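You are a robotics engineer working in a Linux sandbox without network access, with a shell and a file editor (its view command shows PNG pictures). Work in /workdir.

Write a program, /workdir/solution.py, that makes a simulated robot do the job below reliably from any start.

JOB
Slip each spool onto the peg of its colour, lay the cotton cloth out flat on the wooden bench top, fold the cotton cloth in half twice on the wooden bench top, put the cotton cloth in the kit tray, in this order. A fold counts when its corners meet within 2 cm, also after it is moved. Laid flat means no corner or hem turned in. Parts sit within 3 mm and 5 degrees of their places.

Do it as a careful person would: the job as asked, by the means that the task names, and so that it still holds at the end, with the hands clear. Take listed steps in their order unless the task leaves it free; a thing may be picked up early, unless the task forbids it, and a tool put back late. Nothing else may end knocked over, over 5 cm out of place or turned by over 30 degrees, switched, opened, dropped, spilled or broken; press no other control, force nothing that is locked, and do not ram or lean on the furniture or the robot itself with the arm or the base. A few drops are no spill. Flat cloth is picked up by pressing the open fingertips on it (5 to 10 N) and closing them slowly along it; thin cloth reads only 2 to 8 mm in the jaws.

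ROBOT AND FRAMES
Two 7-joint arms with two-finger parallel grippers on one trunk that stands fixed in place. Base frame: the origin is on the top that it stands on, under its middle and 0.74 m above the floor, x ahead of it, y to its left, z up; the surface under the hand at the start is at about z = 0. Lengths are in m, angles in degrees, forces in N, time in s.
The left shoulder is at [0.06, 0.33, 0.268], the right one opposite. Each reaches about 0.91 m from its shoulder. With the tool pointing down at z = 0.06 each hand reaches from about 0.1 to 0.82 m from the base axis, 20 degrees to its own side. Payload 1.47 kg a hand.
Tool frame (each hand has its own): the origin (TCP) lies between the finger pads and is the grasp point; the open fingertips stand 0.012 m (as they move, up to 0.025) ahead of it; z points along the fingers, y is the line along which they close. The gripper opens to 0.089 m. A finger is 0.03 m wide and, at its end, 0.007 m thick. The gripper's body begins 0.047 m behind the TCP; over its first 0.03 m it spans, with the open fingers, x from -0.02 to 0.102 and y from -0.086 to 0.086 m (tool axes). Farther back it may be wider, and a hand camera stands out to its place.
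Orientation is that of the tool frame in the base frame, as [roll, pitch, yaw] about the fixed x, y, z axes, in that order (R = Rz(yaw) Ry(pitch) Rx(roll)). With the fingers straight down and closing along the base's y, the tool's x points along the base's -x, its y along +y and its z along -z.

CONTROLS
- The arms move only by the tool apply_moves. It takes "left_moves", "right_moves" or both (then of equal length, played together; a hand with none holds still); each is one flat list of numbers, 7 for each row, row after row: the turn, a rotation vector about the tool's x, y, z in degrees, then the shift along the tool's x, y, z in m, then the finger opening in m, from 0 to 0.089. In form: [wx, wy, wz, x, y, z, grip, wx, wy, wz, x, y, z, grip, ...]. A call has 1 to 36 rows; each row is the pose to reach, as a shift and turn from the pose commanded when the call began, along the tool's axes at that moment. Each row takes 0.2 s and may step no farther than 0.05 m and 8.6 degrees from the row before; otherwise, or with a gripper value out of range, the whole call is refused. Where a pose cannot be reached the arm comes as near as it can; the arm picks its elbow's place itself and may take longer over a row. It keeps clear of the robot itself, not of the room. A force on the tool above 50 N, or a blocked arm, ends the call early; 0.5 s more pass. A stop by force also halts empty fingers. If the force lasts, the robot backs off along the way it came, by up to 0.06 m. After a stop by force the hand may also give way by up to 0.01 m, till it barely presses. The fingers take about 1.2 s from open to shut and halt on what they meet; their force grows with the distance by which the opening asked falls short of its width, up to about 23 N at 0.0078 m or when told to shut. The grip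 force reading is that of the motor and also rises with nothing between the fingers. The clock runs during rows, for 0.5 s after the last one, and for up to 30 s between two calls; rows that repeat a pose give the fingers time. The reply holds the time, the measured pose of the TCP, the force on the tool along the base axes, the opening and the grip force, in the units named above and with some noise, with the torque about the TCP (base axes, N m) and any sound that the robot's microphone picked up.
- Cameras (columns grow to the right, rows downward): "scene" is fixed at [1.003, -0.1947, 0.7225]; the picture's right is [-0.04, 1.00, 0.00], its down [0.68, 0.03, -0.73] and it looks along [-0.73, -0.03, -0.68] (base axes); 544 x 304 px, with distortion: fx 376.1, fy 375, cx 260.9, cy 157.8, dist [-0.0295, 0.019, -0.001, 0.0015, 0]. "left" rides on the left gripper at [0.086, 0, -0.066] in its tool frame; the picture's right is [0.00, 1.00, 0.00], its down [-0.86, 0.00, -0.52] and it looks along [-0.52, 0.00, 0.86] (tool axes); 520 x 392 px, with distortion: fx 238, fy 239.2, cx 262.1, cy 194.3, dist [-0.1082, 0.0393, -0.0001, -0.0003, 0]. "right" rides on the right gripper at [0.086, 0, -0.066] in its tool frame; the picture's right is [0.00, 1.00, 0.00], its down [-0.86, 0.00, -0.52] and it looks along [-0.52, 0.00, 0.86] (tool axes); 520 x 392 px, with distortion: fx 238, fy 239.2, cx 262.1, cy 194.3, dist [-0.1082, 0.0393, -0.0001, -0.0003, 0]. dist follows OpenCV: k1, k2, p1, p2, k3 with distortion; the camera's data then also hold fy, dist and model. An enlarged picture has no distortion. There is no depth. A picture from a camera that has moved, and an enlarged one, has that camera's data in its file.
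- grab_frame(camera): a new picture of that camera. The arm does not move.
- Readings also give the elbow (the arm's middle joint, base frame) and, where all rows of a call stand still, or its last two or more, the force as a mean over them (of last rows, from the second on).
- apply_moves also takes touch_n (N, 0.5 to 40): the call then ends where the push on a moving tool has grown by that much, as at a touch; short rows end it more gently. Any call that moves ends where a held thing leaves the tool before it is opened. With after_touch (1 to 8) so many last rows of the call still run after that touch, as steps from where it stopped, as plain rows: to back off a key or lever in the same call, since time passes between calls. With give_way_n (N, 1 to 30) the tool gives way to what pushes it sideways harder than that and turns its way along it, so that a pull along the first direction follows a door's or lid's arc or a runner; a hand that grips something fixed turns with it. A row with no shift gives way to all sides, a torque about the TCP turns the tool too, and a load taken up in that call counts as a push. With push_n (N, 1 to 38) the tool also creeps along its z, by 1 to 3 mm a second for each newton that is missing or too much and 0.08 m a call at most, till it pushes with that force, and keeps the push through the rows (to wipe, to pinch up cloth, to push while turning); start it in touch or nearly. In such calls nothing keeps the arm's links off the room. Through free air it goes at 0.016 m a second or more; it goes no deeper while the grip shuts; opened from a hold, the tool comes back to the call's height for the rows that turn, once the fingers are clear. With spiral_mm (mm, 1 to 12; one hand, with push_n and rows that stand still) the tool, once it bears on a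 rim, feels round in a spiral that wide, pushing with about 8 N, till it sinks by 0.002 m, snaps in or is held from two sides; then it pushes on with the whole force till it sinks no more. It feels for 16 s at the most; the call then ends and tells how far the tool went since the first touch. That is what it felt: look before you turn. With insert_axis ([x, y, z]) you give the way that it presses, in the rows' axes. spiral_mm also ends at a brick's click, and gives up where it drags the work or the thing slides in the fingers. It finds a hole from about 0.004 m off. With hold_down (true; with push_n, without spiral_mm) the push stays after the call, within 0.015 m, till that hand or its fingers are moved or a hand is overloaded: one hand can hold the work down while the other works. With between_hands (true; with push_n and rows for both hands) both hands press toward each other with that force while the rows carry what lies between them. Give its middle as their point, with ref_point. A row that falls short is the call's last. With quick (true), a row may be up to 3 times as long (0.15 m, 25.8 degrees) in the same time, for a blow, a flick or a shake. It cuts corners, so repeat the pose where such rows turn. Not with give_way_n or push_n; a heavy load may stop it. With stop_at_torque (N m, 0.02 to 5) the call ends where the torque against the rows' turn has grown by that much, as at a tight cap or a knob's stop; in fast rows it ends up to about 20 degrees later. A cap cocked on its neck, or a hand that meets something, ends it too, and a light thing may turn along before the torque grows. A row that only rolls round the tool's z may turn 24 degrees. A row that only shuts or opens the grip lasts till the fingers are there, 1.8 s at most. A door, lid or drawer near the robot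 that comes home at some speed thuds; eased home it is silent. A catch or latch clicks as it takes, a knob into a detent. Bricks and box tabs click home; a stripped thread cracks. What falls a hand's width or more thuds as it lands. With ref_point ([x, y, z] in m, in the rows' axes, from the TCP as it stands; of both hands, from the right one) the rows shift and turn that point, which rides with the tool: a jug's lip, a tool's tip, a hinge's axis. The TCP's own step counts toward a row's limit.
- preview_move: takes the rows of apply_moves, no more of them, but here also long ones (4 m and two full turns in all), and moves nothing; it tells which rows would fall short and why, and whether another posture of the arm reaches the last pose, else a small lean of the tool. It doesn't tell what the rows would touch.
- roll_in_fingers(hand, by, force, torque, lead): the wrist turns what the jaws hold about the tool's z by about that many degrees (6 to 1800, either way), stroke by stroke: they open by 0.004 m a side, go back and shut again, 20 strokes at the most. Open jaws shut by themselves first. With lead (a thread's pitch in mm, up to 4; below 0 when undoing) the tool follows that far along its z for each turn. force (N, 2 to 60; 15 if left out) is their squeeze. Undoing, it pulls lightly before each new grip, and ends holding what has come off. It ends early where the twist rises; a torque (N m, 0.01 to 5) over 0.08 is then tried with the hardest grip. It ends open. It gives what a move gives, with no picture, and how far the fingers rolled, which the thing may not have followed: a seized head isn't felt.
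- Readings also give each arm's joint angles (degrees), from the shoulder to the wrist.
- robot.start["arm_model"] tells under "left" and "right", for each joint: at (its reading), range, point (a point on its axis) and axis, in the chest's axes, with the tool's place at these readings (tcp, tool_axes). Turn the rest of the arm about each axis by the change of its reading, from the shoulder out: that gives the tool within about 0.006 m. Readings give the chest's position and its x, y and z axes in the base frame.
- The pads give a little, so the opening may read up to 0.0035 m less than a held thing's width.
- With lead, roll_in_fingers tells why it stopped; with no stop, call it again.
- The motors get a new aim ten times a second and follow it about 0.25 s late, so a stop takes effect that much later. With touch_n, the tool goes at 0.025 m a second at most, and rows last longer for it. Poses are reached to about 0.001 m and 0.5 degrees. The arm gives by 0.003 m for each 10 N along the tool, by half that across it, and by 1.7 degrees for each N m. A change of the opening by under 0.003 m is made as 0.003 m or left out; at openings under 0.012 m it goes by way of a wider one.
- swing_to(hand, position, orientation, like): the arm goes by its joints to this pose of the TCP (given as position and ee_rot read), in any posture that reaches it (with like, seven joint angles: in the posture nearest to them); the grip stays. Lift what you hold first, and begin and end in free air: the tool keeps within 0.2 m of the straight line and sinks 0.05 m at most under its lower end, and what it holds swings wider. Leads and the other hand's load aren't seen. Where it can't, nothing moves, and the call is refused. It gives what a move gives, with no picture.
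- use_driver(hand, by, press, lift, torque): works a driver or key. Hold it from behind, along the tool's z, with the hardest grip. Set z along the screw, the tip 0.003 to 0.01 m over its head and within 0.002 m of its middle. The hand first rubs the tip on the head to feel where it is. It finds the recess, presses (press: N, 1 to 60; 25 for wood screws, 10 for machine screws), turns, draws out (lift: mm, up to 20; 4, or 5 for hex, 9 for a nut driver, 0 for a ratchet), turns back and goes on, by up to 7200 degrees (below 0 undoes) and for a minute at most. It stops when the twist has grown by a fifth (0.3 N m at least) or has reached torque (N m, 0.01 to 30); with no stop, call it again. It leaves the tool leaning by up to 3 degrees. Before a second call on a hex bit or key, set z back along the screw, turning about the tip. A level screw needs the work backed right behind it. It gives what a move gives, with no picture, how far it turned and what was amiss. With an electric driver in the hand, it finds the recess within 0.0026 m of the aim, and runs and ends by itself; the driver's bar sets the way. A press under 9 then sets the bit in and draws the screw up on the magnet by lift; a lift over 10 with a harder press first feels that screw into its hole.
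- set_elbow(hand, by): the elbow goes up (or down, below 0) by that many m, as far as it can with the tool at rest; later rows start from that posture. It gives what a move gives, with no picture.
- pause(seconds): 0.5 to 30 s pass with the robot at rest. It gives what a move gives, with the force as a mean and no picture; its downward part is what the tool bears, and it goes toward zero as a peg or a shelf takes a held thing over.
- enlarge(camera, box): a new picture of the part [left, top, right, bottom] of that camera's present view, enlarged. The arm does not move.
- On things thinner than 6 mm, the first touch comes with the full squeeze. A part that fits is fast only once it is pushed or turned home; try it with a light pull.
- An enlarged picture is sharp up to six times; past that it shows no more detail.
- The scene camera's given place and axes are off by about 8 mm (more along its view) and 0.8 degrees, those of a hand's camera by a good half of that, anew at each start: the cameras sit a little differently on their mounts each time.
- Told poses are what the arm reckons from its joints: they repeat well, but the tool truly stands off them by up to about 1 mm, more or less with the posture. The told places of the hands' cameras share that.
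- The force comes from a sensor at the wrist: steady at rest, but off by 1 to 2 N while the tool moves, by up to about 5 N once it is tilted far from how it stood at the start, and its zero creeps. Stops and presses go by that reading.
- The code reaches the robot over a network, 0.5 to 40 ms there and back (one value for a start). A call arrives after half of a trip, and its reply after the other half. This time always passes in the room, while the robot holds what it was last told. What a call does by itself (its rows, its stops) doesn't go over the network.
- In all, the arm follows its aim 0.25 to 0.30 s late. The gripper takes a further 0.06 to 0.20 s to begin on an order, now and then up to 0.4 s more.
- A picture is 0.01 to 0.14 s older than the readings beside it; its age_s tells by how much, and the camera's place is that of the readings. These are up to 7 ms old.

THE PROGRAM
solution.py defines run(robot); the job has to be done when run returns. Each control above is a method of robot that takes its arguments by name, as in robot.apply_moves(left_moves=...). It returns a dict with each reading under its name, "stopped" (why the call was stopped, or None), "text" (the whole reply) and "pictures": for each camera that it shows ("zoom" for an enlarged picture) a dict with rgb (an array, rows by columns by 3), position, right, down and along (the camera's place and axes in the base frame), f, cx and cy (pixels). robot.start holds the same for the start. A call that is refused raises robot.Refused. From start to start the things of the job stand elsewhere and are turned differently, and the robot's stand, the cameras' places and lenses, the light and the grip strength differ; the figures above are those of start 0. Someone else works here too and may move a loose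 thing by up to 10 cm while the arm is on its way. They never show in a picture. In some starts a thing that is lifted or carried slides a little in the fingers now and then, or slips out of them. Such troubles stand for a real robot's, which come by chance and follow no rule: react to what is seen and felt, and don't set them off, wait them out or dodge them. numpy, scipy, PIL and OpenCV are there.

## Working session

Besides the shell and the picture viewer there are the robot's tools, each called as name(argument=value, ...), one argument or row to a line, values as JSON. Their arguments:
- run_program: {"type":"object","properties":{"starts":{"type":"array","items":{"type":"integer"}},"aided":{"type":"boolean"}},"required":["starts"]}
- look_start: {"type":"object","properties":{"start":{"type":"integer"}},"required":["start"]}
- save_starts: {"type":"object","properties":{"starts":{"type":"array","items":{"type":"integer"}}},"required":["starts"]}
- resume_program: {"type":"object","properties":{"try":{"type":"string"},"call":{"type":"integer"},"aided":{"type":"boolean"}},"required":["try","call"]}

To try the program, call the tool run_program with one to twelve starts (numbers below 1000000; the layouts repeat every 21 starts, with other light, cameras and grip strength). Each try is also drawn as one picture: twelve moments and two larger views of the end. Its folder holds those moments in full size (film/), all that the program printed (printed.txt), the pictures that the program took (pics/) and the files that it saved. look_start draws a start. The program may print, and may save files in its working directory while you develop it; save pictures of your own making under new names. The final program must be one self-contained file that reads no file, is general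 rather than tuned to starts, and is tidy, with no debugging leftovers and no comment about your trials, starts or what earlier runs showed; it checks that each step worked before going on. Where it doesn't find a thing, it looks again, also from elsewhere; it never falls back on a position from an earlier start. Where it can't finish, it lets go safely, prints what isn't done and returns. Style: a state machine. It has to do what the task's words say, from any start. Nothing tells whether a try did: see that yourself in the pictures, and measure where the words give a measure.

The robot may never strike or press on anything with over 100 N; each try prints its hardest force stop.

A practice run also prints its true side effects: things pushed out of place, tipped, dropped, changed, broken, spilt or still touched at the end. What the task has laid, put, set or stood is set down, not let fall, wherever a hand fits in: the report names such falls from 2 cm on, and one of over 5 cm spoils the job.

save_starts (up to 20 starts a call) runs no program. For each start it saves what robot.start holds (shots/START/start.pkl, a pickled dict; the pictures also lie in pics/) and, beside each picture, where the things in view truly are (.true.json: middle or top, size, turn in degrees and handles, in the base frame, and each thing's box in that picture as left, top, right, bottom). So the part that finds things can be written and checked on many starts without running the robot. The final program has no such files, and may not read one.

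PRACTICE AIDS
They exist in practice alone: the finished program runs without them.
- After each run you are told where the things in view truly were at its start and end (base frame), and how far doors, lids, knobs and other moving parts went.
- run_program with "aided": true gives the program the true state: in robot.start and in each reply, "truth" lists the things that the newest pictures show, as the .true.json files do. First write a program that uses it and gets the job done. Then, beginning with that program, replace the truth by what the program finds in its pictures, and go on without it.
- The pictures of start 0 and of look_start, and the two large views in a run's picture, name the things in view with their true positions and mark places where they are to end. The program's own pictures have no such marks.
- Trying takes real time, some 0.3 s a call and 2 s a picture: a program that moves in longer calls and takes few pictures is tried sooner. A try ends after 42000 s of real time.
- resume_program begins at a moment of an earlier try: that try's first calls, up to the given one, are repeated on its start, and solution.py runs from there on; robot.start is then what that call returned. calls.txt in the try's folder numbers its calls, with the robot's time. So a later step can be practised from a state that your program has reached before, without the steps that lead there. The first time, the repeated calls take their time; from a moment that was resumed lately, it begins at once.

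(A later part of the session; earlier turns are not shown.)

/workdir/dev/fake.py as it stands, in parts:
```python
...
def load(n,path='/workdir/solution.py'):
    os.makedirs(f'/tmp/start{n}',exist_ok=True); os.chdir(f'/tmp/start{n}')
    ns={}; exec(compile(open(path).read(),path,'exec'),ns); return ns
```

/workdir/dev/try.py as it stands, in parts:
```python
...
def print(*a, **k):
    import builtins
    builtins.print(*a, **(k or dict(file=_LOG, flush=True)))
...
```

```bash
cd /workdir; cat src/h_folds.py; cat dev/resume.py dev/hooks.py dev/e21.py
```

```text
def square_to(lead, heading):
    """Of the two headings square to `lead`, the one nearer to `heading`."""
    return heading + wrap(2 * (lead + 90 - heading)) / 2


class Folding:
    """Folds the cloth by pinching it up along its middle line and drawing the hanging halves onto the bench, crease first.

    For the second fold the hands stand back to back: the left one near the first crease, the right one near the open hems.
    A profile lists the distance still to go, the height and the share of the final lean.
    """
    FIRST = [(0.235, 0.195, 0), (0.145, 0.168, 0), (0.085, 0.125, 0.3), (0.015, 0.048, 1), (0, 0.028, 1)]
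    SECOND = [(0.285, 0.195, 0), (0.15, 0.156, 0), (0.1, 0.132, 0.15), (0.045, 0.085, 0.6), (0.015, 0.051, 1), (0, 0.031, 1)]
    FROM_HEMS = dict(left=0.137, right=0.024)
    SPLAY = dict(left=11, right=3)
    BACK_TO_BACK = dict(left=180, right=0)
    ALL_LAYERS = (0.0028, 0.009)

    def __init__(self, rig, place, fingers):
        self.rig, self.place, self.fingers = rig, place, fingers
        self.lead = self.across = self.crest = self.closed_corner = None

    @staticmethod
    def lay_path(middle, heading, span, yaws, end, lead, profile, lean, splay=None):
        """One stage that lifts the cloth and turns it square to `lead`, and one that lays it down."""
        t, turned = towards(lead), square_to(lead, heading)
        start, top = end - profile[0][0] * t, profile[0][1] + 0.015
        carry = [abreast(middle + (start - middle) * share ** 2, heading + (turned - heading) * share, span, top, yaws,
                         splay=splay, grip=0.0, step=0.028, ease=not splay) for share in np.linspace(0, 1, 2 + int(abs(turned - heading) / 15))]
        lay = [abreast(end - s * t, turned, span, z, yaws, -lean * share * t, splay, step=0.022, ease=not splay and not share, rows=1 if k else 5)
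               for k, (s, z, share) in enumerate(profile)]
        return in_turn(*carry), in_turn(*lay)

    def first(self, cloth, corners):
        """Folds the flat cloth across its stripes."""
        rig, fingers = self.rig, self.fingers
        run = cloth.stripes(cloth.centre, 0.12)[0]
        middles = (corners + np.roll(corners, 1, axis=0)) / 2
        right, left = sorted(max((middles[::2], middles[1::2]), key=lambda ends: abs((ends[0] - ends[1]) @ perp(run))), key=lambda end: end[1])
        across, middle, span = unit(left - right), (left + right) / 2, dist(left, right) - 0.032
        heading = bearing(across)
        stances = fingers.stances({h: fingers.grips(h, middle + SIDE[h] * across * span / 2, heading + 90, 0.045) for h in HANDS})
        for centre, lead, lean, ways in ((*station, lean, ways) for station in self.first_stations(heading) for lean in (20, 10) for ways in stances):
            t, yaws = towards(lead), {h: ways[h]['yaw'] - heading for h in HANDS}
            carry, lay = self.lay_path(middle, heading, span - 0.003, yaws, centre + t * SIZE / 4, lead, self.FIRST, lean)
            off = both(dict(grip=0.02), dict(by=[*(0.035 * t), 0.008], rows=3), dict(z=0.12, lean=(0, 0), ease=True))
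            if rig.reach(fingers.hover(ways), fingers.descent(ways), carry, lay, off):
                break
        else:
            raise Trouble('no way to make the first fold')
        self.crest = stripe_crest(cloth.view, middle, across)
        fingers.pinch(ways, {h: -0.004 * SIDE[h] * across for h in HANDS})
        rig.go(carry)
        fingers.check_hold()
        rig.go(lay)
        rig.move(off)
        self.place.cloth_at, self.lead, self.across = centre, t, towards(square_to(lead, heading))

    def first_stations(self, heading):
        """Places and headings for the halved cloth from which the second fold can be made, even if it lies a little off."""
        def cost(centres, lead):
            t, across = towards(lead), towards(square_to(lead, heading))
            strain = sum(self.place.strain(h, centres + s * t + SIDE[h] * 0.16 * across, 0.27) for h in HANDS for s in (-0.147, 0.089))
            return strain + sum(self.place.strain(h, centres, 0.46, 0.6) for h in HANDS) + 0.002 * abs(lead - 68)

        def workable(centre, lead):
            ways = self.astride(centre - towards(lead) * (SIZE / 4 + 0.01), lead - 4)
            state = self.rig.stance(self.hover(ways))
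            return state and any(self.rig.can(*stages, state=state) for _, stages in self.second_plans(ways, state))

        stations = self.place.stations(-0.165, 0.1, 0.185, range(44, 117, 8), cost)
        return (station for station in stations if workable(*station))

    def astride(self, hem, heading):
        """Waypoints for the open fingers on the line that runs from this point of the open hems to the crease."""
        return {h: dict(tip=[*(hem + self.FROM_HEMS[h] * towards(heading)), 0.006], yaw=heading + self.BACK_TO_BACK[h],
                        lean=-SIDE[h] * self.SPLAY[h] * towards(heading), grip=OPEN) for h in HANDS}

    @staticmethod
    def hover(ways):
        return {h: dict(way, tip=[*(way['tip'][:2] - 0.015 * towards(way['yaw'])), 0.075], lean=way['lean'] + 2 * towards(way['yaw']))
                for h, way in ways.items()}

    def second_stages(self, ways, centre, lead, lean):
        """The stages of the second fold: down, lift, lay, off."""
        left, right = (np.array(ways[h]['tip'][:2]) - 0.0245 * np.radians(ways[h]['lean']) for h in HANDS)
        heading = bearing(left - right)
        across = towards(square_to(lead, heading))
        carry, lay = self.lay_path((left + right) / 2, heading, dist(left, right) - 0.001, self.BACK_TO_BACK,
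                                   centre + 0.08 * towards(lead) - 0.009 * across, lead, self.SECOND, lean, self.SPLAY)
        off = {h: [dict(grip=0.028), dict(by=-0.04 * tool_axes(0, *lay[h][-1]['lean'])[:, 2], rows=3),
                   dict(by=[*(0.02 * SIDE[h] * across), 0], z=0.12, lean=-SIDE[h] * self.SPLAY[h] * across)] for h in HANDS}
        return Fingers.descent(ways), carry, lay, off

    def second_plans(self, ways, state):
        """Places, headings and leans with which to lay the packet, each with its stages."""
        def cost(centres, lead):
            start, end = centres - 0.205 * towards(lead), centres + 0.08 * towards(lead)
            strain = sum(self.place.strain(h, start, 0.42, 0.7) + self.place.strain(h, end, 0.36, 0.68) for h in HANDS)
            return strain + 0.002 * min(abs(lead - 177), abs(lead + 10) + 20) + 0.05 * np.linalg.norm(centres - self.place.tray.bay, axis=1)

        if self.rig.can(Fingers.descent(ways), both(dict(z=0.21)), state=state):
            stations = self.place.stations(-0.2, 0.1, 0.1, [*range(161, 202, 8), -20, -10], cost)
            for lean, (centre, lead) in itertools.product((10, 0), stations[:14]):
                yield (centre, lead, lean), self.second_stages(ways, centre, lead, lean)

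    def second(self, corners):
        """Folds the halved cloth along its middle stripe."""
        rig = self.rig
        middles = sorted((corners + np.roll(corners, 1, axis=0)) / 2, key=lambda middle: middle @ self.lead)
        axis = unit(middles[-1] - middles[0])
        across = perp(axis) * np.sign(perp(axis) @ self.across)
        ways = self.astride(middles[0], bearing(axis))
        state = rig.stance(self.hover(ways))
        plan = state and next((plan for plan, stages in self.second_plans(ways, state) if rig.reach(self.hover(ways), *stages)), None)
        if not plan:
            raise Trouble('no way to make the second fold')
        for hand, way in ways.items():
            spot = way['tip'][:2] + 0.01 * towards(way['yaw'])
            crest = stripe_crest(self.place.eyes.close(hand, spot, 0.05), spot, across)
            way['tip'] = np.add(way['tip'], [*(across * wrap((crest - self.crest) * 360 / STRIPE_PITCH) * STRIPE_PITCH / 360), 0])
        _, carry, lay, off = self.second_stages(ways, *plan)
        self.gather(ways)
        rig.go(carry)
        self.fingers.check_hold()
        rig.go(lay)
        self.place.cloth_at, self.lead = plan[0], towards(plan[1])
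        self.closed_corner = unit(self.lead + unit(rig.position('left') - rig.position('right'))[:2])
        rig.move(off)

    def gather(self, ways):
        """Pinches both layers up: a wide stroke starts a wrinkle in the lower one, a narrow one raises it."""
        rig = self.rig

        def at(z, grip):
            return {h: at_height(way, z, grip=grip) for h, way in ways.items()}

        rig.go(in_turn(at(0.024, OPEN), at(0.012, OPEN), at(0.006, OPEN)))
        rig.move(both(dict(rows=6), dict(grip=0.067)), push_n=7)
        rig.move(in_turn(at(0.022, 0.085), at(0.026, 0.04), at(0.026, 0.04), at(0.014, 0.04), at(0.006, 0.04)))
        rig.move(both(dict(rows=6), dict(grip=0.018)), push_n=7)
        rig.move({h: [dict(z=0.0045 - fingertips(np.r_[rig.pose(h)[:6], 0.0])[2], rows=2), dict(grip=0.0)] for h in HANDS})
        rig.move(both(dict(by=[0, 0, 0.012], grip=0.0, rows=2)))
        if not all(self.ALL_LAYERS[0] <= rig.width(h) <= self.ALL_LAYERS[1] for h in HANDS):
            rig.move(in_turn(at(0.008, 0.0), at(0.006, 0.02)))
            rig.move(both(dict(rows=3), dict(grip=0.07, rows=8)), push_n=7)
            raise Trouble('the fingers did not get both layers')


class Stowing:
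    """Takes the folded cloth by its standing crease, near the closed corner, and draws it into the tray."""
    TRAIL, REACH = 0.16, 0.095

    def __init__(self, rig, place, fingers):
        self.rig, self.place, self.fingers = rig, place, fingers

    def trail(self, points, heading):
        """The hand's places along this path with the heading of the cloth that trails it, and the sharpest angle of pull."""
        track, sharpest = [], 0.0
            count = 1 + int(dist(a, b) / 0.03)
            sharpest = max(sharpest, abs(wrap(bearing(b - a) - heading)))
            for k in range(1, count + 1):
                heading += np.degrees(np.sin(np.radians(bearing(b - a) - heading)) * dist(a, b) / count / self.TRAIL)
                track.append([*(a + (b - a) * k / count), heading])
        return np.array(track), sharpest

    def tracks(self, start, heading):
        """Tracks that leave the cloth in the middle of the large compartment, the best first, each with the height to draw it at."""
        tray, found = self.place.tray, []
        for approach, leg in itertools.product(range(-180, 180, 15), (0.12, 0.2)):
            final = approach
            for _ in range(4):
                goal = tray.bay + self.REACH * towards(final)
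                track, sharpest = self.trail([start, goal - leg * towards(approach), goal], heading)
                final = track[-1, 2]
            middles = track[:, :2] - self.REACH * towards(track[:, 2]).T
            pegs = np.linalg.norm(middles[:, None] - list(tray.pegs.values()), axis=2).min()
            askew = abs((final - bearing(tray.along)) % 90 - 45)
            overhang = max(middles[:, 0].max() + 0.1 - self.place.front, 0)
            strain = self.place.strain('left', track[:, :2], 0.22, np.inf).max()
            if sharpest < 100:
                cost = (askew / 20) ** 2 + (sharpest / 60) ** 2 + 0.05 * len(track) + 15 * max(0.13 - pegs, 0) + 20 * (overhang + strain)
                found.append((cost, track, 0.1 if pegs < 0.1 else 0.072))
        return [option[1:] for option in sorted(found, key=lambda option: option[0])]

    def stow(self, cloth, corners, closed_corner):
        """Returns the direction in which the closed corner then points."""
        rig = self.rig
        k = int(np.argmax(corners @ closed_corner))
        run = cloth.stripes(cloth.centre, 0.06)[0]
        crease, other = sorted((unit(corners[(k + step) % 4] - corners[k]) for step in (1, -1)), key=lambda edge: -abs(edge @ run))
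        out = -perp(crease) * np.sign(perp(crease) @ other)
        heading, start = bearing(out - crease), corners[k] + 0.04 * crease - 0.008 * out
        slant = 0.45 * wrap(bearing(out) - heading)
        for (track, z), hand, flip in itertools.product(self.tracks(start, heading)[:14], HANDS, (0, 180)):
            grip = dict(p=[*start, 0.031], yaw=bearing(crease) + flip, lean=-10 * out + 3 * crease, grip=0.04)
            back = -tool_axes(grip['yaw'], *grip['lean'])[:, 2]
            descent = {hand: [dict(grip, by=0.03 * back), dict(grip, step=0.015)]}
            path = [dict(z=0.072, grip=0.0, step=0.02)]
            path += [dict(p=[x, y, z], yaw=grip['yaw'] + now - heading, lean=-22 * towards(now + slant), ease=True) for x, y, now in track]
            path[-2]['p'][2] = 0.065
            path[-1] = dict(path[-1], tip=[*(track[-1, :2] - 0.01 * towards(track[-1, 2])), 0.012], step=0.015)
            del path[-1]['p']
            off = {hand: [dict(grip=0.03, rows=2), dict(by=[0, 0, 0.03], rows=2), dict(z=0.14, lean=(0, 0), ease=True)]}
            if self.place.alone(hand, dict(grip, by=0.08 * back), descent, {hand: path}, off):
                break
        else:
            raise Trouble('no way to draw the cloth into the tray')
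        rig.go(descent)
        rig.move({hand: [dict(rows=1), dict(grip=0.0, z=0.029, rows=4), dict(rows=2)]})
        rig.move({hand: dict(by=[0, 0, 0.015], grip=0.0, rows=2)})
        if rig.width(hand) < 0.003:
            raise Trouble('the fingers did not get hold of the crease')
        rig.go({hand: path})
        rig.move(off)
        self.place.cloth_at = self.place.tray.bay
        return towards(track[-1, 2])


def resumed(robot, pkl):
    """A Job for a resumed try, with what the earlier try had found."""
    d = pickle.load(open(pkl, 'rb')); s0 = pickle.load(open(f'/workdir/shots/{START}/start.pkl', 'rb')) if START < 40 else None
    for k in ('arm_model', 'chest position'):
        if k not in robot.start: robot.start[k] = s0[k]
    if 'left_position' not in robot.start: robot.start.update(d['r'])
    job = Dev.job = Job(robot); place = job.place
    line = [l for l in open(os.path.dirname(pkl) + '/log.txt') if l.startswith('SURVEY')][0].split()
    place.front, job.rig.right_edge = int(line[2]) / 1000, int(line[4]) / 1000
    import glob
    for h in HANDS:
        x = pickle.load(open(sorted(glob.glob(os.path.dirname(pkl) + f'/k*_{h}.pkl'))[-1], 'rb'))
        place.eyes.fix[h], place.eyes.wood[h] = x['fix'], x['wood']
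        place.eyes.wide(h)
    line = [l for l in open(os.path.dirname(pkl) + '/log.txt') if l.startswith('SPOOLS')][-1]
    pegs = np.array(eval(line.split('pegs')[1])) / 1000
    centre = np.array(eval([l for l in open(os.path.dirname(pkl) + '/log.txt') if l.startswith('SURVEY')][0].split('tray')[1].split('cloth')[0])) / 1000
    place.tray = Tray(pegs, list(COLOURS), centre - pegs.mean(0))
    job.rig.things = np.vstack([Rig.POLE, place.tray.balls()])
    return job
def snap(tag, centre, half=0.06, hands=HANDS, heights=(0, 0.06)):
    Dev.tag = tag
    for h in hands:
        c = centre[h] if isinstance(centre, dict) else centre
        Dev.job.place.eyes.close(h, np.array(c), half, heights)
    show(tag)
def scene(tag, centre, half=0.2, z=0.05):
    rig = Dev.job.rig; p = pickle.load(open(f'/workdir/shots/{START % 21}/start.pkl', 'rb'))['pictures']['scene']
    q = View(p, np.eye(3), np.ones(3)).project([[*centre, z]])[0]; w = half * 376 / 0.9
    box = [int(np.clip(q[0] - w, 0, 544 - 2 * w)), int(np.clip(q[1] - w * 0.56, 0, 304 - 1.12 * w))]; box += [int(box[0] + 2 * w), int(box[1] + 1.12 * w)]
    if type(rig.robot).__name__ == 'Fake': return
    pic = rig.call('enlarge', camera='scene', box=box)['pictures']['zoom']
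    pickle.dump(dict(pic=pic, cam='scene', truth=Dev.truth, r={}), open(f'k{Dev.n:03d}_{tag}_scene.pkl', 'wb')); show(tag)


# ---- development hooks (not part of the final program)
import os, pickle, time, traceback
START = int(os.getcwd().split('start')[-1].split('_')[0])
_LOG = open('log.txt', 'w')
def log(*a): print(' '.join(map(str, a)).replace('np.float64', '').replace('np.', ''), file=_LOG, flush=True)
def print(*a, **k):
    import builtins
    builtins.print(*a, **(k or dict(file=_LOG, flush=True)))
def mm(x): return np.round(np.asarray(x, float) * 1000).astype(int).tolist()
class Dev: t = 0; n = 0; truth = None; t0 = time.time(); tag = ''; job = None; why = None; cloth = None
def tcloth(): return Dev.cloth
def tspread():
    c = np.array(Dev.cloth['own_corners']); d = sorted(dist(a, b) for i, a in enumerate(c) for b in c[:i]); return mm([d[1], d[-1]])
def show(tag=''):
    c = tcloth()
    if c: log('TRUE', tag, 'call', Dev.n, mm(c['own_corners']), 'open', c['lies_open'], 'top', c['top_z'], 'spread', tspread())
_call = Rig.call
def _logged(self, control, **kw):
    r = _call(self, control, **kw)
    Dev.n += 1
    if r.get('truth'):
        Dev.truth = r['truth']; Dev.cloth = next((t for t in Dev.truth if 'cloth' in t['name'] and 'own_corners' in t), Dev.cloth)
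    if 'left_position' in r and not r.get('pictures'):
        opt = ' '.join(f'{k}={v}' for k, v in kw.items() if k not in ('left_moves', 'right_moves', 'like', 'position', 'orientation', 'hand', 'insert_axis'))
        Dev.t = r['time_s']
        for h in HANDS:
            if h + '_moves' in kw or kw.get('hand') == h:
                log(f"  [{Dev.n}] t={r['time_s']} {h[0]}{' swing' * (control == 'swing_to')} p={self.position(h).round(4).tolist()} o={[round(x) for x in self.pose(h)[3:6]]} F={r[h+'_force']} w={self.width(h)} gf={self.squeeze(h)} j={[round(x) for x in self.joints(h)]} {opt} {'STOP '+r['stopped'][:110] if r['stopped'] else ''}")
        if 'spiral_mm' in kw: log('   TEXT', r.get('text', '')[-300:].replace('\n', ' '))
    return r
Rig.call = _logged
_view = Eyes._view
def _view2(self, hand, picture):
    v = _view(self, hand, picture)
    if type(self.rig.robot).__name__ != 'Fake' or os.environ.get('KEEP'):
        pickle.dump(dict(pic=picture, cam=hand, truth=Dev.truth, wood=v.wood, fix=self.fix[hand], r={k: x for k, x in self.rig.now.items() if k not in ('pictures', 'truth', 'text', 'arm_model')}), open(f"k{Dev.n:03d}_{Dev.tag}_{hand}.pkl", 'wb'))
    return v
Eyes._view = _view2
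_inv, _gap = Arm.inverse, Rig.gap
def _inv2(self, q, position, rot, **k):
    r = _inv(self, q, position, rot, **k)
    if r is None: Dev.why = ('IK', self.hand, np.round(position, 3).tolist(), np.round(rot[:, 2], 2).tolist(), np.round(q).tolist())
    return r
def _gap2(self, balls):
    v = _gap(self, balls)
    if v < 0:
        R = Arm.RADII; D = np.linalg.norm(balls['left'][:, None] - balls['right'], axis=2) - R[:, None] - R
        Dev.why = ('gap', round(v, 3), 'arms', round(D.min(), 3), [int(i) for i in np.unravel_index(D.argmin(), D.shape)], 'wall', [round((b[:, 0] - R).min() - Rig.REAR_LIMIT, 3) for b in balls.values()], [b[-1].round(2).tolist() for b in balls.values()])
    return v
Arm.inverse, Rig.gap = _inv2, _gap2
def _state(name):
    f = getattr(Job, name)
    def g(self):
        Dev.job = self; Dev.tag = name + (str(self.folds) if name == 'inspect' else ''); c0 = time.process_time()
        log('STATE', name, 't', Dev.t, 'real', round(time.time() - Dev.t0))
        if name in globals().get('STOP_AT', ()) or time.time() - Dev.t0 > globals().get('MAX_REAL', 5400): return None
        try:
            r = f(self)
        except Trouble as e:
            log('TROUBLE', e, [f'{x.name}:{x.lineno}' for x in traceback.extract_tb(e.__traceback__)[1:]], Dev.why); show('trouble'); raise
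        except Exception:
            log('CRASH', traceback.format_exc()); raise
        if name == 'survey':
            p = self.place; log('SURVEY', 'front', mm(p.front), 'right', mm(self.rig.right_edge), 'tray', mm(p.tray.centre), 'cloth', mm(p.cloth_at), {h: (mm(x[:3]), np.degrees(x[3:]).round(2).tolist()) for h, x in p.eyes.fix.items()})
        if name == 'mount_spools': log('SPOOLS', [(mm(t['centre']), t['tilt']) for t in Dev.truth or [] if 'spool' in t['name']], 'filled', self.place.tray.filled, 'pegs', mm(list(self.place.tray.pegs.values())))
        if name == 'inspect':
            c = self.cloth; fr = c.frame()
            log('SEEN', Dev.tag, 'area', round(c.area / SIZE ** 2, 3), 'cut', int(c.cut.sum()), fr and ('corners', mm(fr[0]), 'sides', mm(np.linalg.norm(fr[0] - np.roll(fr[0], 1, 0), axis=1)), 'gaps', mm(fr[1])), '->', r); show(Dev.tag)
        if time.process_time() - c0 > 5: log('  cpu', round(time.process_time() - c0))
        return r
    setattr(Job, name, g)
for _n in Job.LIMITS: _state(_n)
def _trace(cls, name, say):
    f = getattr(cls, name)
    def g(self, *a, **k):
        try: r = f(self, *a, **k)
        except Trouble: log(name.upper(), 'failed', say(self, None, *a, **k)); raise
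        log(name.upper(), say(self, r, *a, **k)); return r
    setattr(cls, name, g)
_w = lambda s: [(s.rig.width(h), s.rig.squeeze(h)) for h in HANDS]
_trace(Fingers, 'pinch', lambda s, r, ways, d: ({h: (mm(w['tip'][:2]), round(w['yaw']), np.round(w['lean']).tolist()) for h, w in ways.items()}, _w(s)))
_trace(Spreading, 'lay_by', lambda s, r, a, b: (r, mm(a.place), round(a.clean, 2), mm(b.place), round(b.clean, 2), r and (mm(s.place.cloth_at), round(bearing(s.lead)))))
_trace(Spreading, 'draw', lambda s, r, c, f, t: (r, mm(c.place), round(c.clean, 2), mm(t)))
_trace(Spreading, 'smooth', lambda s, r, c: r)
_trace(Folding, 'first', lambda s, r, *a: (mm(s.place.cloth_at), s.lead is not None and round(bearing(s.lead)), s.crest and round(s.crest * 1000, 1)))
_trace(Folding, 'gather', lambda s, r, ways: ({h: np.round(np.array(w['tip'][:2]) * 1000, 1).tolist() for h, w in ways.items()}, _w(s)))
_trace(Folding, 'second', lambda s, r, *a: (mm(s.place.cloth_at), s.lead is not None and round(bearing(s.lead)), s.closed_corner is not None and round(bearing(s.closed_corner))))
_trace(Stowing, 'stow', lambda s, r, *a: (r is not None and round(bearing(r)), mm(s.place.tray.bay), round(bearing(s.place.tray.along))))
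_trace(Spools, 'slip_on', lambda s, r, peg, tilt: (r, np.round(peg * 1000, 1).tolist(), tilt, round(s.height(), 4)))


TILT, DEPTH, ROLL = 55, 0.018, 40
def attitude(rot):
    lean = unit(rot[:2, 2]) * np.degrees(np.arccos(np.clip(-rot[2, 2], -1, 1)))
    return dict(yaw=bearing((DOWN @ tool_axes(0, *lean).T @ rot @ DOWN)[:, 0]), lean=lean)
def fold2(job, corners, lead_hint=177):
    rig, place = job.rig, job.place
    middles = (corners + np.roll(corners, 1, axis=0)) / 2
    pair = min((middles[::2], middles[1::2]), key=lambda e: dist(*e))
    ends = dict(zip(('right', 'left'), sorted(pair, key=lambda e: e[1])))
    a = unit(ends['left'] - ends['right']); heading = bearing(a); middle = (ends['left'] + ends['right']) / 2; span = dist(*ends.values())
    log('ENDS', mm(list(ends.values())), heading)
    def astride(z, grip, inset=0.029, aside=0.0, **more):
        return {h: dict(tip=[*(ends[h] - SIDE[h] * inset * a + aside * perp(a)), z], yaw=bearing(SIDE[h] * a), lean=-SIDE[h] * TILT * a, grip=grip, **more) for h in HANDS}
    def blades(middle, heading, z, grip, depth=DEPTH, roll=0, span=span, **more):
        a = towards(heading); t = side * perp(a); ways = {}
        for h in HANDS:
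            rot = Rotation.from_rotvec([*(roll * perp(t)), 0], degrees=True).as_matrix() @ tool_axes(bearing(SIDE[h] * a), *(-SIDE[h] * TILT * a))
            ahead = 0.0245 - 0.0125 * np.clip((grip - 0.035) / 0.054, 0, 1) ** 1.6
            edge = [0.015, np.sign(rot[:2, 1] @ t) * (grip / 2 + 0.0035), ahead - DEPTH / np.sin(np.radians(TILT))]
            ways[h] = dict(p=[*(middle + SIDE[h] * a * (span / 2 + DEPTH - depth)), z] - rot @ edge, grip=grip, **attitude(rot), **more)
        return ways
    low = 0.002 + 0.03 * np.sin(np.radians(TILT)) + DEPTH / np.tan(np.radians(TILT))
    def cost(centres, lead):
        start, end = centres - 0.205 * towards(lead), centres + 0.08 * towards(lead)
        return sum(place.strain(h, start, 0.42, 0.7) + place.strain(h, end, 0.36, 0.68) for h in HANDS) + 0.002 * abs(lead - lead_hint) + 0.05 * np.linalg.norm(centres - place.tray.bay, axis=1)
    PROFILE = [(0.285, 0.192, 0), (0.15, 0.153, 0), (0.1, 0.129, 0.15), (0.045, 0.082, 0.6), (0.015, 0.05, 1), (0, 0.036, 1)]
    for centre, lead in place.stations(-0.2, 0.1, 0.1, [*range(161, 202, 8), -20, -10, 0], cost):
        t, turned = towards(lead), square_to(lead, heading); side = np.sign(perp(towards(turned)) @ t); end = centre + 0.08 * t; start = end - PROFILE[0][0] * t
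        enter = in_turn(blades(middle, heading, low + 0.004, 0.04, -0.012), blades(middle, heading, low, 0.04, -0.008), blades(middle, heading, low, 0.04, step=0.007))
        hook = blades(middle, heading, 0.056, 0.04, step=0.006)
        carry = in_turn(*[blades(middle + (start - middle) * s ** 2, heading + (turned - heading) * s, 0.205, 0.0, step=0.025) for s in np.linspace(0, 1, 2 + int(abs(turned - heading) / 15))])
        lay = in_turn(*[blades(end - s * t, turned, z, 0.0, roll=ROLL * share, step=0.022, rows=1 if k else 5) for k, (s, z, share) in enumerate(PROFILE)])
        off = in_turn(blades(end, turned, 0.036, 0.014, roll=ROLL, rows=2), blades(end, turned, 0.036, 0.014, -0.012, roll=ROLL, step=0.008), blades(end, turned, 0.12, 0.014, -0.03, roll=ROLL))
        if any(rig.reach({h: dict(w, flipped=h in fl) for h, w in astride(0.07, OPEN).items()}, astride(0.006, OPEN), astride(0.035, OPEN, -0.07), enter, hook, carry, lay, off) for fl in ((), ('right',), ('left',), HANDS)): break
    else: raise Trouble('no plan')
    log('PLAN', mm(centre), lead, side)
    def peek(tag):
        rig.go(in_turn(astride(0.014, OPEN), astride(0.035, OPEN, -0.07)))
        snap(tag, ends); scene(tag, middle)
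    for k, g in enumerate((0.047, 0.055)):
        rig.go(in_turn(astride(0.022, OPEN), astride(0.005, OPEN, step=0.006)))
        bias = np.mean([-rig.force(h) @ rig.axes(h)[:, 2] for h in HANDS]); log('BIAS', [rig.force(h).tolist() for h in HANDS], bias)
        rig.move(both(dict(rows=5), dict(grip=g)), push_n=float(np.clip(5 + bias, 1, 12)))
        rig.move(astride(0.014, g + 0.004, rows=2))
        peek(f'arch{k}')
    rig.go(enter); snap('in', ends, 0.05)
    rig.go(hook); snap('hook', ends, 0.05); scene('hook', middle)
    rig.move(in_turn(blades(middle, heading, 0.056, 0.0, rows=3), blades(middle, heading, 0.056, 0.0, rows=2)))
    snap('clamp', ends, 0.05)
    rig.go(carry); scene('hang', start, 0.25, 0.12)
    rig.go(lay); snap('laid', {h: end + SIDE[h] * 0.089 * towards(turned) for h in HANDS}, 0.07); scene('laid', centre)
    rig.move(off); scene('off', centre)
    place.cloth_at, job.folding.lead = centre, t
def run(robot):
    if type(robot).__name__ == 'Fake':
        d = pickle.load(open('/workdir/runs/027_start29/k147_inspect1_right.pkl', 'rb')); robot.r.update(d['r']); robot.start.update(d['r'])
    job = resumed(robot, '/workdir/runs/027_start29/k147_inspect1_right.pkl')
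    try:
        fold2(job, np.array([[516, -145], [576, 24], [255, 154], [180, -8]]) / 1000)
        Dev.tag = 'done'
        if type(robot).__name__ != 'Fake': job.place.see_cloth(0.17, bearing(job.folding.lead)); show('done')
    except Trouble as e:
        log('TROUBLE', e, [f'{x.name}:{x.lineno}' for x in traceback.extract_tb(e.__traceback__)[1:]], Dev.why)
```

```bash
cd /workdir; grep -h "TRUE inspect\|TRUE done" runs/027_start29/log.txt runs/027_start16/log.txt runs/027_start7/log.txt runs/027_start23/log.txt | cut -c1-220; ls runs/027_start29 | tr '\n' ' ' | cut -c1-1500; cat dev/top.py dev/zc.py dev/tags.py; python3 - <<'E'
import pickle
d=pickle.load(open('/workdir/runs/027_start29/k147_inspect1_right.pkl','rb'))
for t in d['truth']: print({k:v for k,v in t.items() if k!='box'})
E
```

```text
TRUE inspect0 call 67 [[221, -457, 1], [300, -385, 1], [396, -385, 1], [187, -276, 1]] open 0.27 top 0.082 spread [107, 236]
TRUE inspect0 call 84 [[249, 155, 1], [234, -190, 1], [559, -204, 1], [553, 98, 1]] open 0.83 top 0.029 spread [309, 474]
TRUE inspect0 call 96 [[278, 166, 1], [247, -179, 1], [600, -219, 1], [621, 128, 1]] open 0.97 top 0.011 spread [346, 502]
TRUE inspect0 call 108 [[286, 169, 1], [253, -177, 1], [602, -222, 1], [636, 131, -3]] open 0.98 top 0.009 spread [352, 503]
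TRUE inspect0 call 124 [[224, 119, 1], [215, -231, 1], [560, -241, 1], [558, 111, 1]] open 0.97 top 0.015 spread [345, 492]
TRUE inspect0 call 136 [[193, 121, 1], [191, -233, 1], [548, -240, 1], [546, 110, 1]] open 0.98 top 0.005 spread [353, 506]
TRUE inspect1 call 147 [[182, -4, 2], [510, -140, 3], [518, -142, 1], [189, -8, 1]] open 0.52 top 0.005 spread [8, 363]
TRUE inspect1 call 168 [[188, -14, 1], [512, -117, 3], [525, -119, 1], [187, -8, 1]] open 0.5 top 0.016 spread [13, 356]
TRUE inspect0 call 189 [[230, 78, 1], [260, -257, 11], [251, -253, 13], [236, 76, 7]] open 0.37 top 0.029 spread [10, 336]
TRUE inspect0 call 205 [[227, 113, 1], [258, -226, 2], [263, -223, 4], [249, 111, 1]] open 0.28 top 0.035 spread [22, 340]
TRUE inspect0 call 221 [[442, 83, 4], [492, -237, 1], [284, -170, 4], [437, 103, 1]] open 0.6 top 0.031 spread [219, 344]
TRUE inspect0 call 238 [[463, 101, 1], [559, -177, 1], [222, -192, 1], [317, 31, 1]] open 0.63 top 0.059 spread [242, 379]
TRUE inspect0 call 254 [[514, 115, 12], [567, -201, 1], [249, -182, 1], [369, 62, 5]] open 0.72 top 0.03 spread [272, 398]
TRUE inspect0 call 271 [[454, 182, 23], [510, -150, 1], [242, -208, 1], [312, 86, 1]] open 0.68 top 0.03 spread [274, 444]
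TRUE inspect0 call 283 [[453, 183, 24], [510, -150, 1], [242, -208, 1], [312, 86, 1]] open 0.68 top 0.03 spread [274, 445]
TRUE inspect0 call 70 [[223, -485, 4], [303, -405, 5], [370, -404, 27], [203, -293, 1]] open 0.26 top 0.078 spread [113, 202]
TRUE inspect0 call 86 [[191, -160, 1], [273, -497, 2], [533, -433, 16], [509, -108, 1]] open 0.83 top 0.03 spread [322, 455]
TRUE inspect0 call 100 [[233, -184, 1], [348, -510, 2], [653, -407, 15], [570, -91, 2]] open 0.91 top 0.016 spread [327, 476]
TRUE inspect0 call 112 [[242, -167, 1], [354, -496, 2], [651, -388, -55], [579, -66, 2]] open 0.95 top 0.008 spread [335, 485]
TRUE inspect0 call 128 [[242, 139, 1], [219, -214, 1], [571, -214, 10], [568, 123, 2]] open 0.94 top 0.018 spread [337, 485]
TRUE inspect0 call 140 [[186, 130, 1], [208, -224, 3], [560, -202, 9], [539, 135, 2]] open 0.99 top 0.009 spread [353, 500]
TRUE inspect1 call 151 [[181, -3, 3], [508, -140, 4], [513, -139, 1], [194, -7, 1]] open 0.51 top 0.005 spread [14, 359]
TRUE inspect1 call 172 [[190, -10, 1], [501, -138, 4], [516, -136, 1], [198, -10, 1]] open 0.5 top 0.015 spread [15, 350]
TRUE inspect1 call 193 [[216, -39, 3], [490, -142, 4], [499, -142, 1], [212, -22, 1]] open 0.48 top 0.032 spread [18, 311]
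TRUE inspect0 call 209 [[428, 139, 2], [437, -213, 4], [443, -249, 1], [361, 92, 1]] open 0.47 top 0.034 spread [82, 388]
TRUE inspect0 call 221 [[569, 154, 1], [570, -203, 3], [241, -203, 1], [238, 143, 1]] open 0.94 top 0.018 spread [331, 485]
TRUE inspect0 call 233 [[549, 147, 1], [545, -206, 3], [196, -200, 1], [200, 150, 1]] open 0.98 top 0.007 spread [349, 496]
TRUE inspect1 call 244 [[182, -1, 1], [511, -139, 1], [511, -137, 2], [186, 0, 2]] open 0.51 top 0.01 spread [4, 357]
TRUE inspect2 call 264 [[460, -27, 2], [461, -48, 1], [456, -51, 1], [454, -24, 1]] open 0.27 top 0.023 spread [7, 27]
TRUE inspect2 call 276 [[383, 243, 8], [370, 244, 8], [371, 248, 9], [383, 248, 7]] open 0.25 top 0.033 spread [5, 14]
TRUE inspect0 call 71 [[199, -453, 1], [303, -394, 1], [412, -392, 8], [206, -273, 1]] open 0.29 top 0.078 spread [120, 238]
TRUE inspect0 call 87 [[211, -169, 1], [273, -509, 1], [562, -484, 1], [501, -155, 1]] open 0.83 top 0.027 spread [290, 472]
TRUE inspect0 call 99 [[223, -175, 1], [281, -514, 1], [630, -473, 1], [548, -140, 1]] open 0.97 top 0.009 spread [343, 504]
TRUE inspect0 call 111 [[238, -167, 1], [294, -511, 1], [640, -473, 1], [574, -137, 1]] open 0.98 top 0.008 spread [342, 505]
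TRUE inspect0 call 127 [[184, -160, 1], [222, -504, 1], [563, -465, 1], [510, -124, 1]] open 0.92 top 0.018 spread [343, 486]
TRUE inspect0 call 143 [[203, -162, 1], [245, -516, 1], [547, -483, 1], [514, -154, 1]] open 0.85 top 0.026 spread [311, 471]
TRUE inspect0 call 155 [[243, -151, 1], [296, -502, 1], [607, -454, 1], [557, -115, 1]] open 0.9 top 0.017 spread [316, 474]
TRUE inspect0 call 167 [[260, -163, 1], [329, -512, 1], [644, -439, -34], [599, -104, 1]] open 0.96 top 0.013 spread [340, 489]
TRUE inspect0 call 183 [[196, -155, 1], [231, -503, 1], [559, -456, 1], [514, -114, 1]] open 0.9 top 0.018 spread [331, 481]
TRUE inspect0 call 195 [[137, -178, 1], [200, -520, 1], [545, -452, 1], [482, -109, 1]] open 0.99 top 0.01 spread [349, 498]
TRUE inspect1 call 210 [[187, -127, 3], [515, -261, 2], [512, -254, 1], [188, -128, 2]] open 0.52 top 0.007 spread [8, 354]
TRUE inspect2 call 230 [[464, -168, 1], [484, -166, 4], [482, -161, 2], [483, -165, 1]] open 0.24 top 0.033 spread [4, 20]
TRUE inspect2 call 242 [[346, 89, 7], [398, 92, 9], [399, 93, 8], [376, 81, 7]] open 0.27 top 0.041 spread [25, 53]
TRUE inspect0 call 275 [[342, -348, 16], [301, -432, 1], [330, -457, 1], [355, -409, 1]] open 0.13 top 0.071 spread [54, 111]
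TRUE inspect0 call 278 [[342, -348, 16], [301, -432, 1], [330, -457, 1], [355, -409, 1]] open 0.13 top 0.071 spread [54, 111]
TRUE inspect0 call 281 [[342, -348, 16], [301, -432, 1], [330, -457, 1], [355, -409, 1]] open 0.13 top 0.071 spread [54, 111]
TRUE inspect0 call 285 [[342, -348, 16], [301, -432, 1], [330, -457, 1], [355, -409, 1]] open 0.13 top 0.071 spread [54, 111]
TRUE inspect0 call 288 [[342, -348, 16], [301, -432, 1], [330, -457, 1], [355, -409, 1]] open 0.13 top 0.071 spread [54, 111]
TRUE inspect0 call 68 [[234, -409, 4], [303, -358, 22], [433, -393, 10], [286, -225, 1]] open 0.25 top 0.08 spread [135, 223]
TRUE inspect0 call 85 [[358, 131, 1], [276, -110, 13], [550, -186, 2], [547, 94, 7]] open 0.59 top 0.036 spread [255, 371]
TRUE inspect0 call 102 [[262, 63, 1], [248, -171, 3], [555, -193, 1], [522, 122, 1]] open 0.67 top 0.033 spread [267, 401]
TRUE inspect0 call 118 [[253, 115, 25], [242, -214, 5], [580, -210, 1], [564, 125, 1]] open 0.89 top 0.026 spread [330, 468]
TRUE inspect0 call 130 [[279, 123, 25], [256, -205, 5], [607, -218, 1], [614, 111, 1]] open 0.94 top 0.025 spread [329, 478]
TRUE inspect0 call 142 [[295, 130, 25], [267, -198, 5], [619, -222, 1], [629, 110, 1]] open 0.94 top 0.025 spread [332, 479]
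TRUE inspect0 call 158 [[250, 115, 4], [235, -227, 1], [569, -238, 1], [564, 112, 4]] open 0.88 top 0.018 spread [334, 476]
TRUE inspect0 call 170 [[191, 99, 16], [211, -245, 5], [564, -220, 1], [531, 130, 3]] open 1.0 top 0.016 spread [345, 493]
TRUE inspect1 call 181 [[193, -4, 14], [512, -137, 5], [514, -141, 1], [187, -6, 2]] open 0.51 top 0.014 spread [14, 354]
TRUE inspect2 call 201 [[444, -40, 1], [461, -36, 7], [464, -44, 1], [461, -43, 1]] open 0.24 top 0.029 spread [9, 20]
TRUE inspect2 call 215 [[445, -40, 1], [460, -34, 6], [464, -44, 1], [460, -43, 1]] open 0.24 top 0.03 spread [10, 19]
TRUE inspect2 call 229 [[445, -41, 1], [458, -36, 6], [464, -46, 1], [460, -44, 1]] open 0.24 top 0.028 spread [10, 20]
TRUE inspect2 call 243 [[445, -41, 1], [451, -33, 7], [464, -43, 2], [460, -44, 1]] open 0.24 top 0.028 spread [12, 19]
TRUE inspect0 call 260 [[407, -235, 8], [627, -71, 0], [567, -50, 13], [481, -112, 1]] open 0.33 top 0.055 spread [107, 275]
TRUE inspect0 call 276 [[561, -209, 7], [569, 130, 4], [532, 109, 2], [453, -49, 1]] open 0.41 top 0.031 spread [177, 339]
TRUE inspect0 call 293 [[568, -90, 8], [384, 51, 1], [227, 14, 7], [302, -197, 1]] open 0.6 top 0.029 spread [224, 357]
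TRUE inspect0 call 310 [[563, -176, 6], [566, 77, 3], [314, 87, 18], [285, -116, 1]] open 0.65 top 0.044 spread [253, 362]
TRUE inspect0 call 327 [[528, -139, 7], [517, 43, 3], [231, 45, 4], [271, -175, 1]] open 0.55 top 0.043 spread [224, 349]
calls.txt film film.png k003_survey_left.pkl k004_survey_right.pkl k007_survey_left.pkl k008_survey_right.pkl k011_survey_left.pkl k012_survey_right.pkl k014_survey_left.pkl k015_survey_right.pkl k017_mount_spools_left.pkl k021_mount_spools_left.pkl k026_mount_spools_left.pkl k032_mount_spools_left.pkl k037_mount_spools_left.pkl k043_mount_spools_left.pkl k048_mount_spools_left.pkl k054_mount_spools_left.pkl k059_mount_spools_left.pkl k065_mount_spools_left.pkl k067_inspect0_right.pkl k084_inspect0_right.pkl k096_inspect0_right.pkl k108_inspect0_right.pkl k124_inspect0_right.pkl k136_inspect0_right.pkl k147_inspect1_right.pkl k151_fold_twice_left.pkl k152_fold_twice_right.pkl k168_inspect1_right.pkl k189_inspect0_right.pkl k205_inspect0_right.pkl k221_inspect0_right.pkl k238_inspect0_right.pkl k254_inspect0_right.pkl k271_inspect0_right.pkl k283_inspect0_right.pkl log.txt pics printed.txt solution.py 
# top.py RUN cols scale start:call ...   rectified top views (x up, y left) with true corners
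from vis import *
run,cols,sc=sys.argv[1],int(sys.argv[2]),float(sys.argv[3]); ims=[]; half=float(os.environ.get('HALF',0.23))
for a in sys.argv[4:]:
    s,k=a.split(':'); f=glob.glob(f'/workdir/runs/{run}_start{s}/k{int(k):03d}_*.pkl')[0]; v=load(f)
    c=[t for t in v.truth if 'own_corners' in t][0]; C=np.array(c['own_corners']); mid=(C[:,:2].min(0)+C[:,:2].max(0))/2 if c['lies_open']>0.7 else np.array(c['centre'][:2])
    ch=Chart(mid,half,half/230,-90); im=show(v.sample(ch.points,0.003)[0])[::-1].copy()
    for i,p in enumerate(C):
        q=ch.pixel(p[:2]); q=(int(q[0]),int(im.shape[0]-1-q[1])); cv2.circle(im,q,3,(255,0,0),-1); cv2.putText(im,f'{i} z{round(p[2]*1000)}',(q[0]-14,q[1]-6),0,0.42,(200,0,0),1)
    cv2.putText(im,f"{a} open {c['lies_open']} top {c['top_z']}",(3,13),0,0.5,(0,0,0),1); ims.append(im)
montage(ims,cols,sc)
# zc.py RUN cols half corner start:call ...   zoom on a true corner
from vis import *
run,cols,half,k0=sys.argv[1],int(sys.argv[2]),float(sys.argv[3]),int(sys.argv[4]); ims=[]
for a in sys.argv[5:]:
    s,k=a.split(':'); f=glob.glob(f'/workdir/runs/{run}_start{s}/k{int(k):03d}_*.pkl')[0]; v=load(f)
    c=[t for t in v.truth if 'own_corners' in t][0]; C=np.array(c['own_corners'])
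    ch=Chart(C[k0,:2],half,half/150,-90); im=show(v.sample(ch.points,0.003)[0])[::-1].copy()
    for i,p in enumerate(C):
        q=ch.pixel(p[:2]); q=(int(q[0]),int(im.shape[0]-1-q[1])); cv2.circle(im,q,3,(255,0,0),-1); cv2.putText(im,f'{i} z{round(p[2]*1000)}',(q[0]-14,q[1]-6),0,0.42,(200,0,0),1)
    cv2.putText(im,f"{a} open {c['lies_open']} top {c['top_z']}",(3,13),0,0.5,(0,0,0),1); ims.append(im)
montage(ims,cols,1)
import sys,glob,cv2,numpy as np,pickle,os
# tags.py RUN starts(comma|all) tag[,tag] cols scale
run,starts,tags,cols,sc=sys.argv[1],sys.argv[2],sys.argv[3].split(','),int(sys.argv[4]),float(sys.argv[5])
ds=sorted(glob.glob(f'runs/{run}_start*'),key=lambda d:int(d.split('start')[-1])) if starts=='all' else [f'runs/{run}_start{s}' for s in starts.split(',')]
ims=[]
for d in ds:
    fs=sorted(f for t in tags for f in glob.glob(f'{d}/k*_{t}*.pkl'))
    row=[]
    for f in fs:
        x=pickle.load(open(f,'rb'))['pic']['rgb'][...,::-1]; x=cv2.copyMakeBorder(x[:392,:520],0,392-min(392,x.shape[0]),0,0,0)
        x=cv2.resize(x,None,fx=sc,fy=sc,interpolation=cv2.INTER_AREA)
        cv2.putText(x,d.split('start')[-1]+' '+os.path.basename(f)[1:-4],(3,13),0,0.42,(0,0,255),1); row.append(x)
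    if cols<0:
        row=row[:-cols]
        while row and len(row)<-cols: row.append(row[0]*0)
    ims+=row
cols=abs(cols)
while len(ims)%cols: ims.append(ims[0]*0)
cv2.imwrite('dev/v.png',np.vstack([np.hstack(ims[i:i+cols]) for i in range(0,len(ims),cols)])); print(len(ims))
{'name': 'twine spool', 'centre': [0.332, 0.492, 0.027], 'size': [0.034, 0.034, 0.042], 'yaw': -155.0, 'tilt': 0, 'foot_top_z': [0.006, 0.048]}
{'name': 'twine spool', 'centre': [0.387, 0.469, 0.027], 'size': [0.034, 0.034, 0.042], 'yaw': -179.0, 'tilt': 0, 'foot_top_z': [0.006, 0.048]}
{'name': 'twine spool', 'centre': [0.443, 0.448, 0.027], 'size': [0.034, 0.034, 0.042], 'yaw': -176.0, 'tilt': 0, 'foot_top_z': [0.006, 0.048]}
{'name': 'twine spool', 'centre': [0.499, 0.425, 0.027], 'size': [0.034, 0.034, 0.042], 'yaw': 162.0, 'tilt': 0, 'foot_top_z': [0.006, 0.048]}
{'name': 'cotton cloth', 'centre': [0.381, 0.003, 0.001], 'corners': [[0.579, 0.024, 0.003], [0.254, 0.156, 0.001], [0.182, -0.004, 0.002], [0.518, -0.142, 0.001]], 'top_z': 0.005, 'own_corners': [[0.182, -0.004, 0.002], [0.51, -0.14, 0.003], [0.518, -0.142, 0.001], [0.189, -0.008, 0.001]], 'lies_open': 0.52}
{'name': 'wooden bench top', 'top': [0.217, 0.18, 0.0], 'size': [1.4, 0.805], 'yaw': 90.0}
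{'name': 'kit tray', 'top': [0.356, 0.312, 0.006], 'size': [0.25, 0.247], 'yaw': -22.0}
{'name': 'kit tray', 'centre': [0.368, 0.341, 0.025], 'size': [0.262, 0.322, 0.05], 'yaw': -22.0, 'tilt': 0, 'foot_top_z': [0.0, 0.05]}
```

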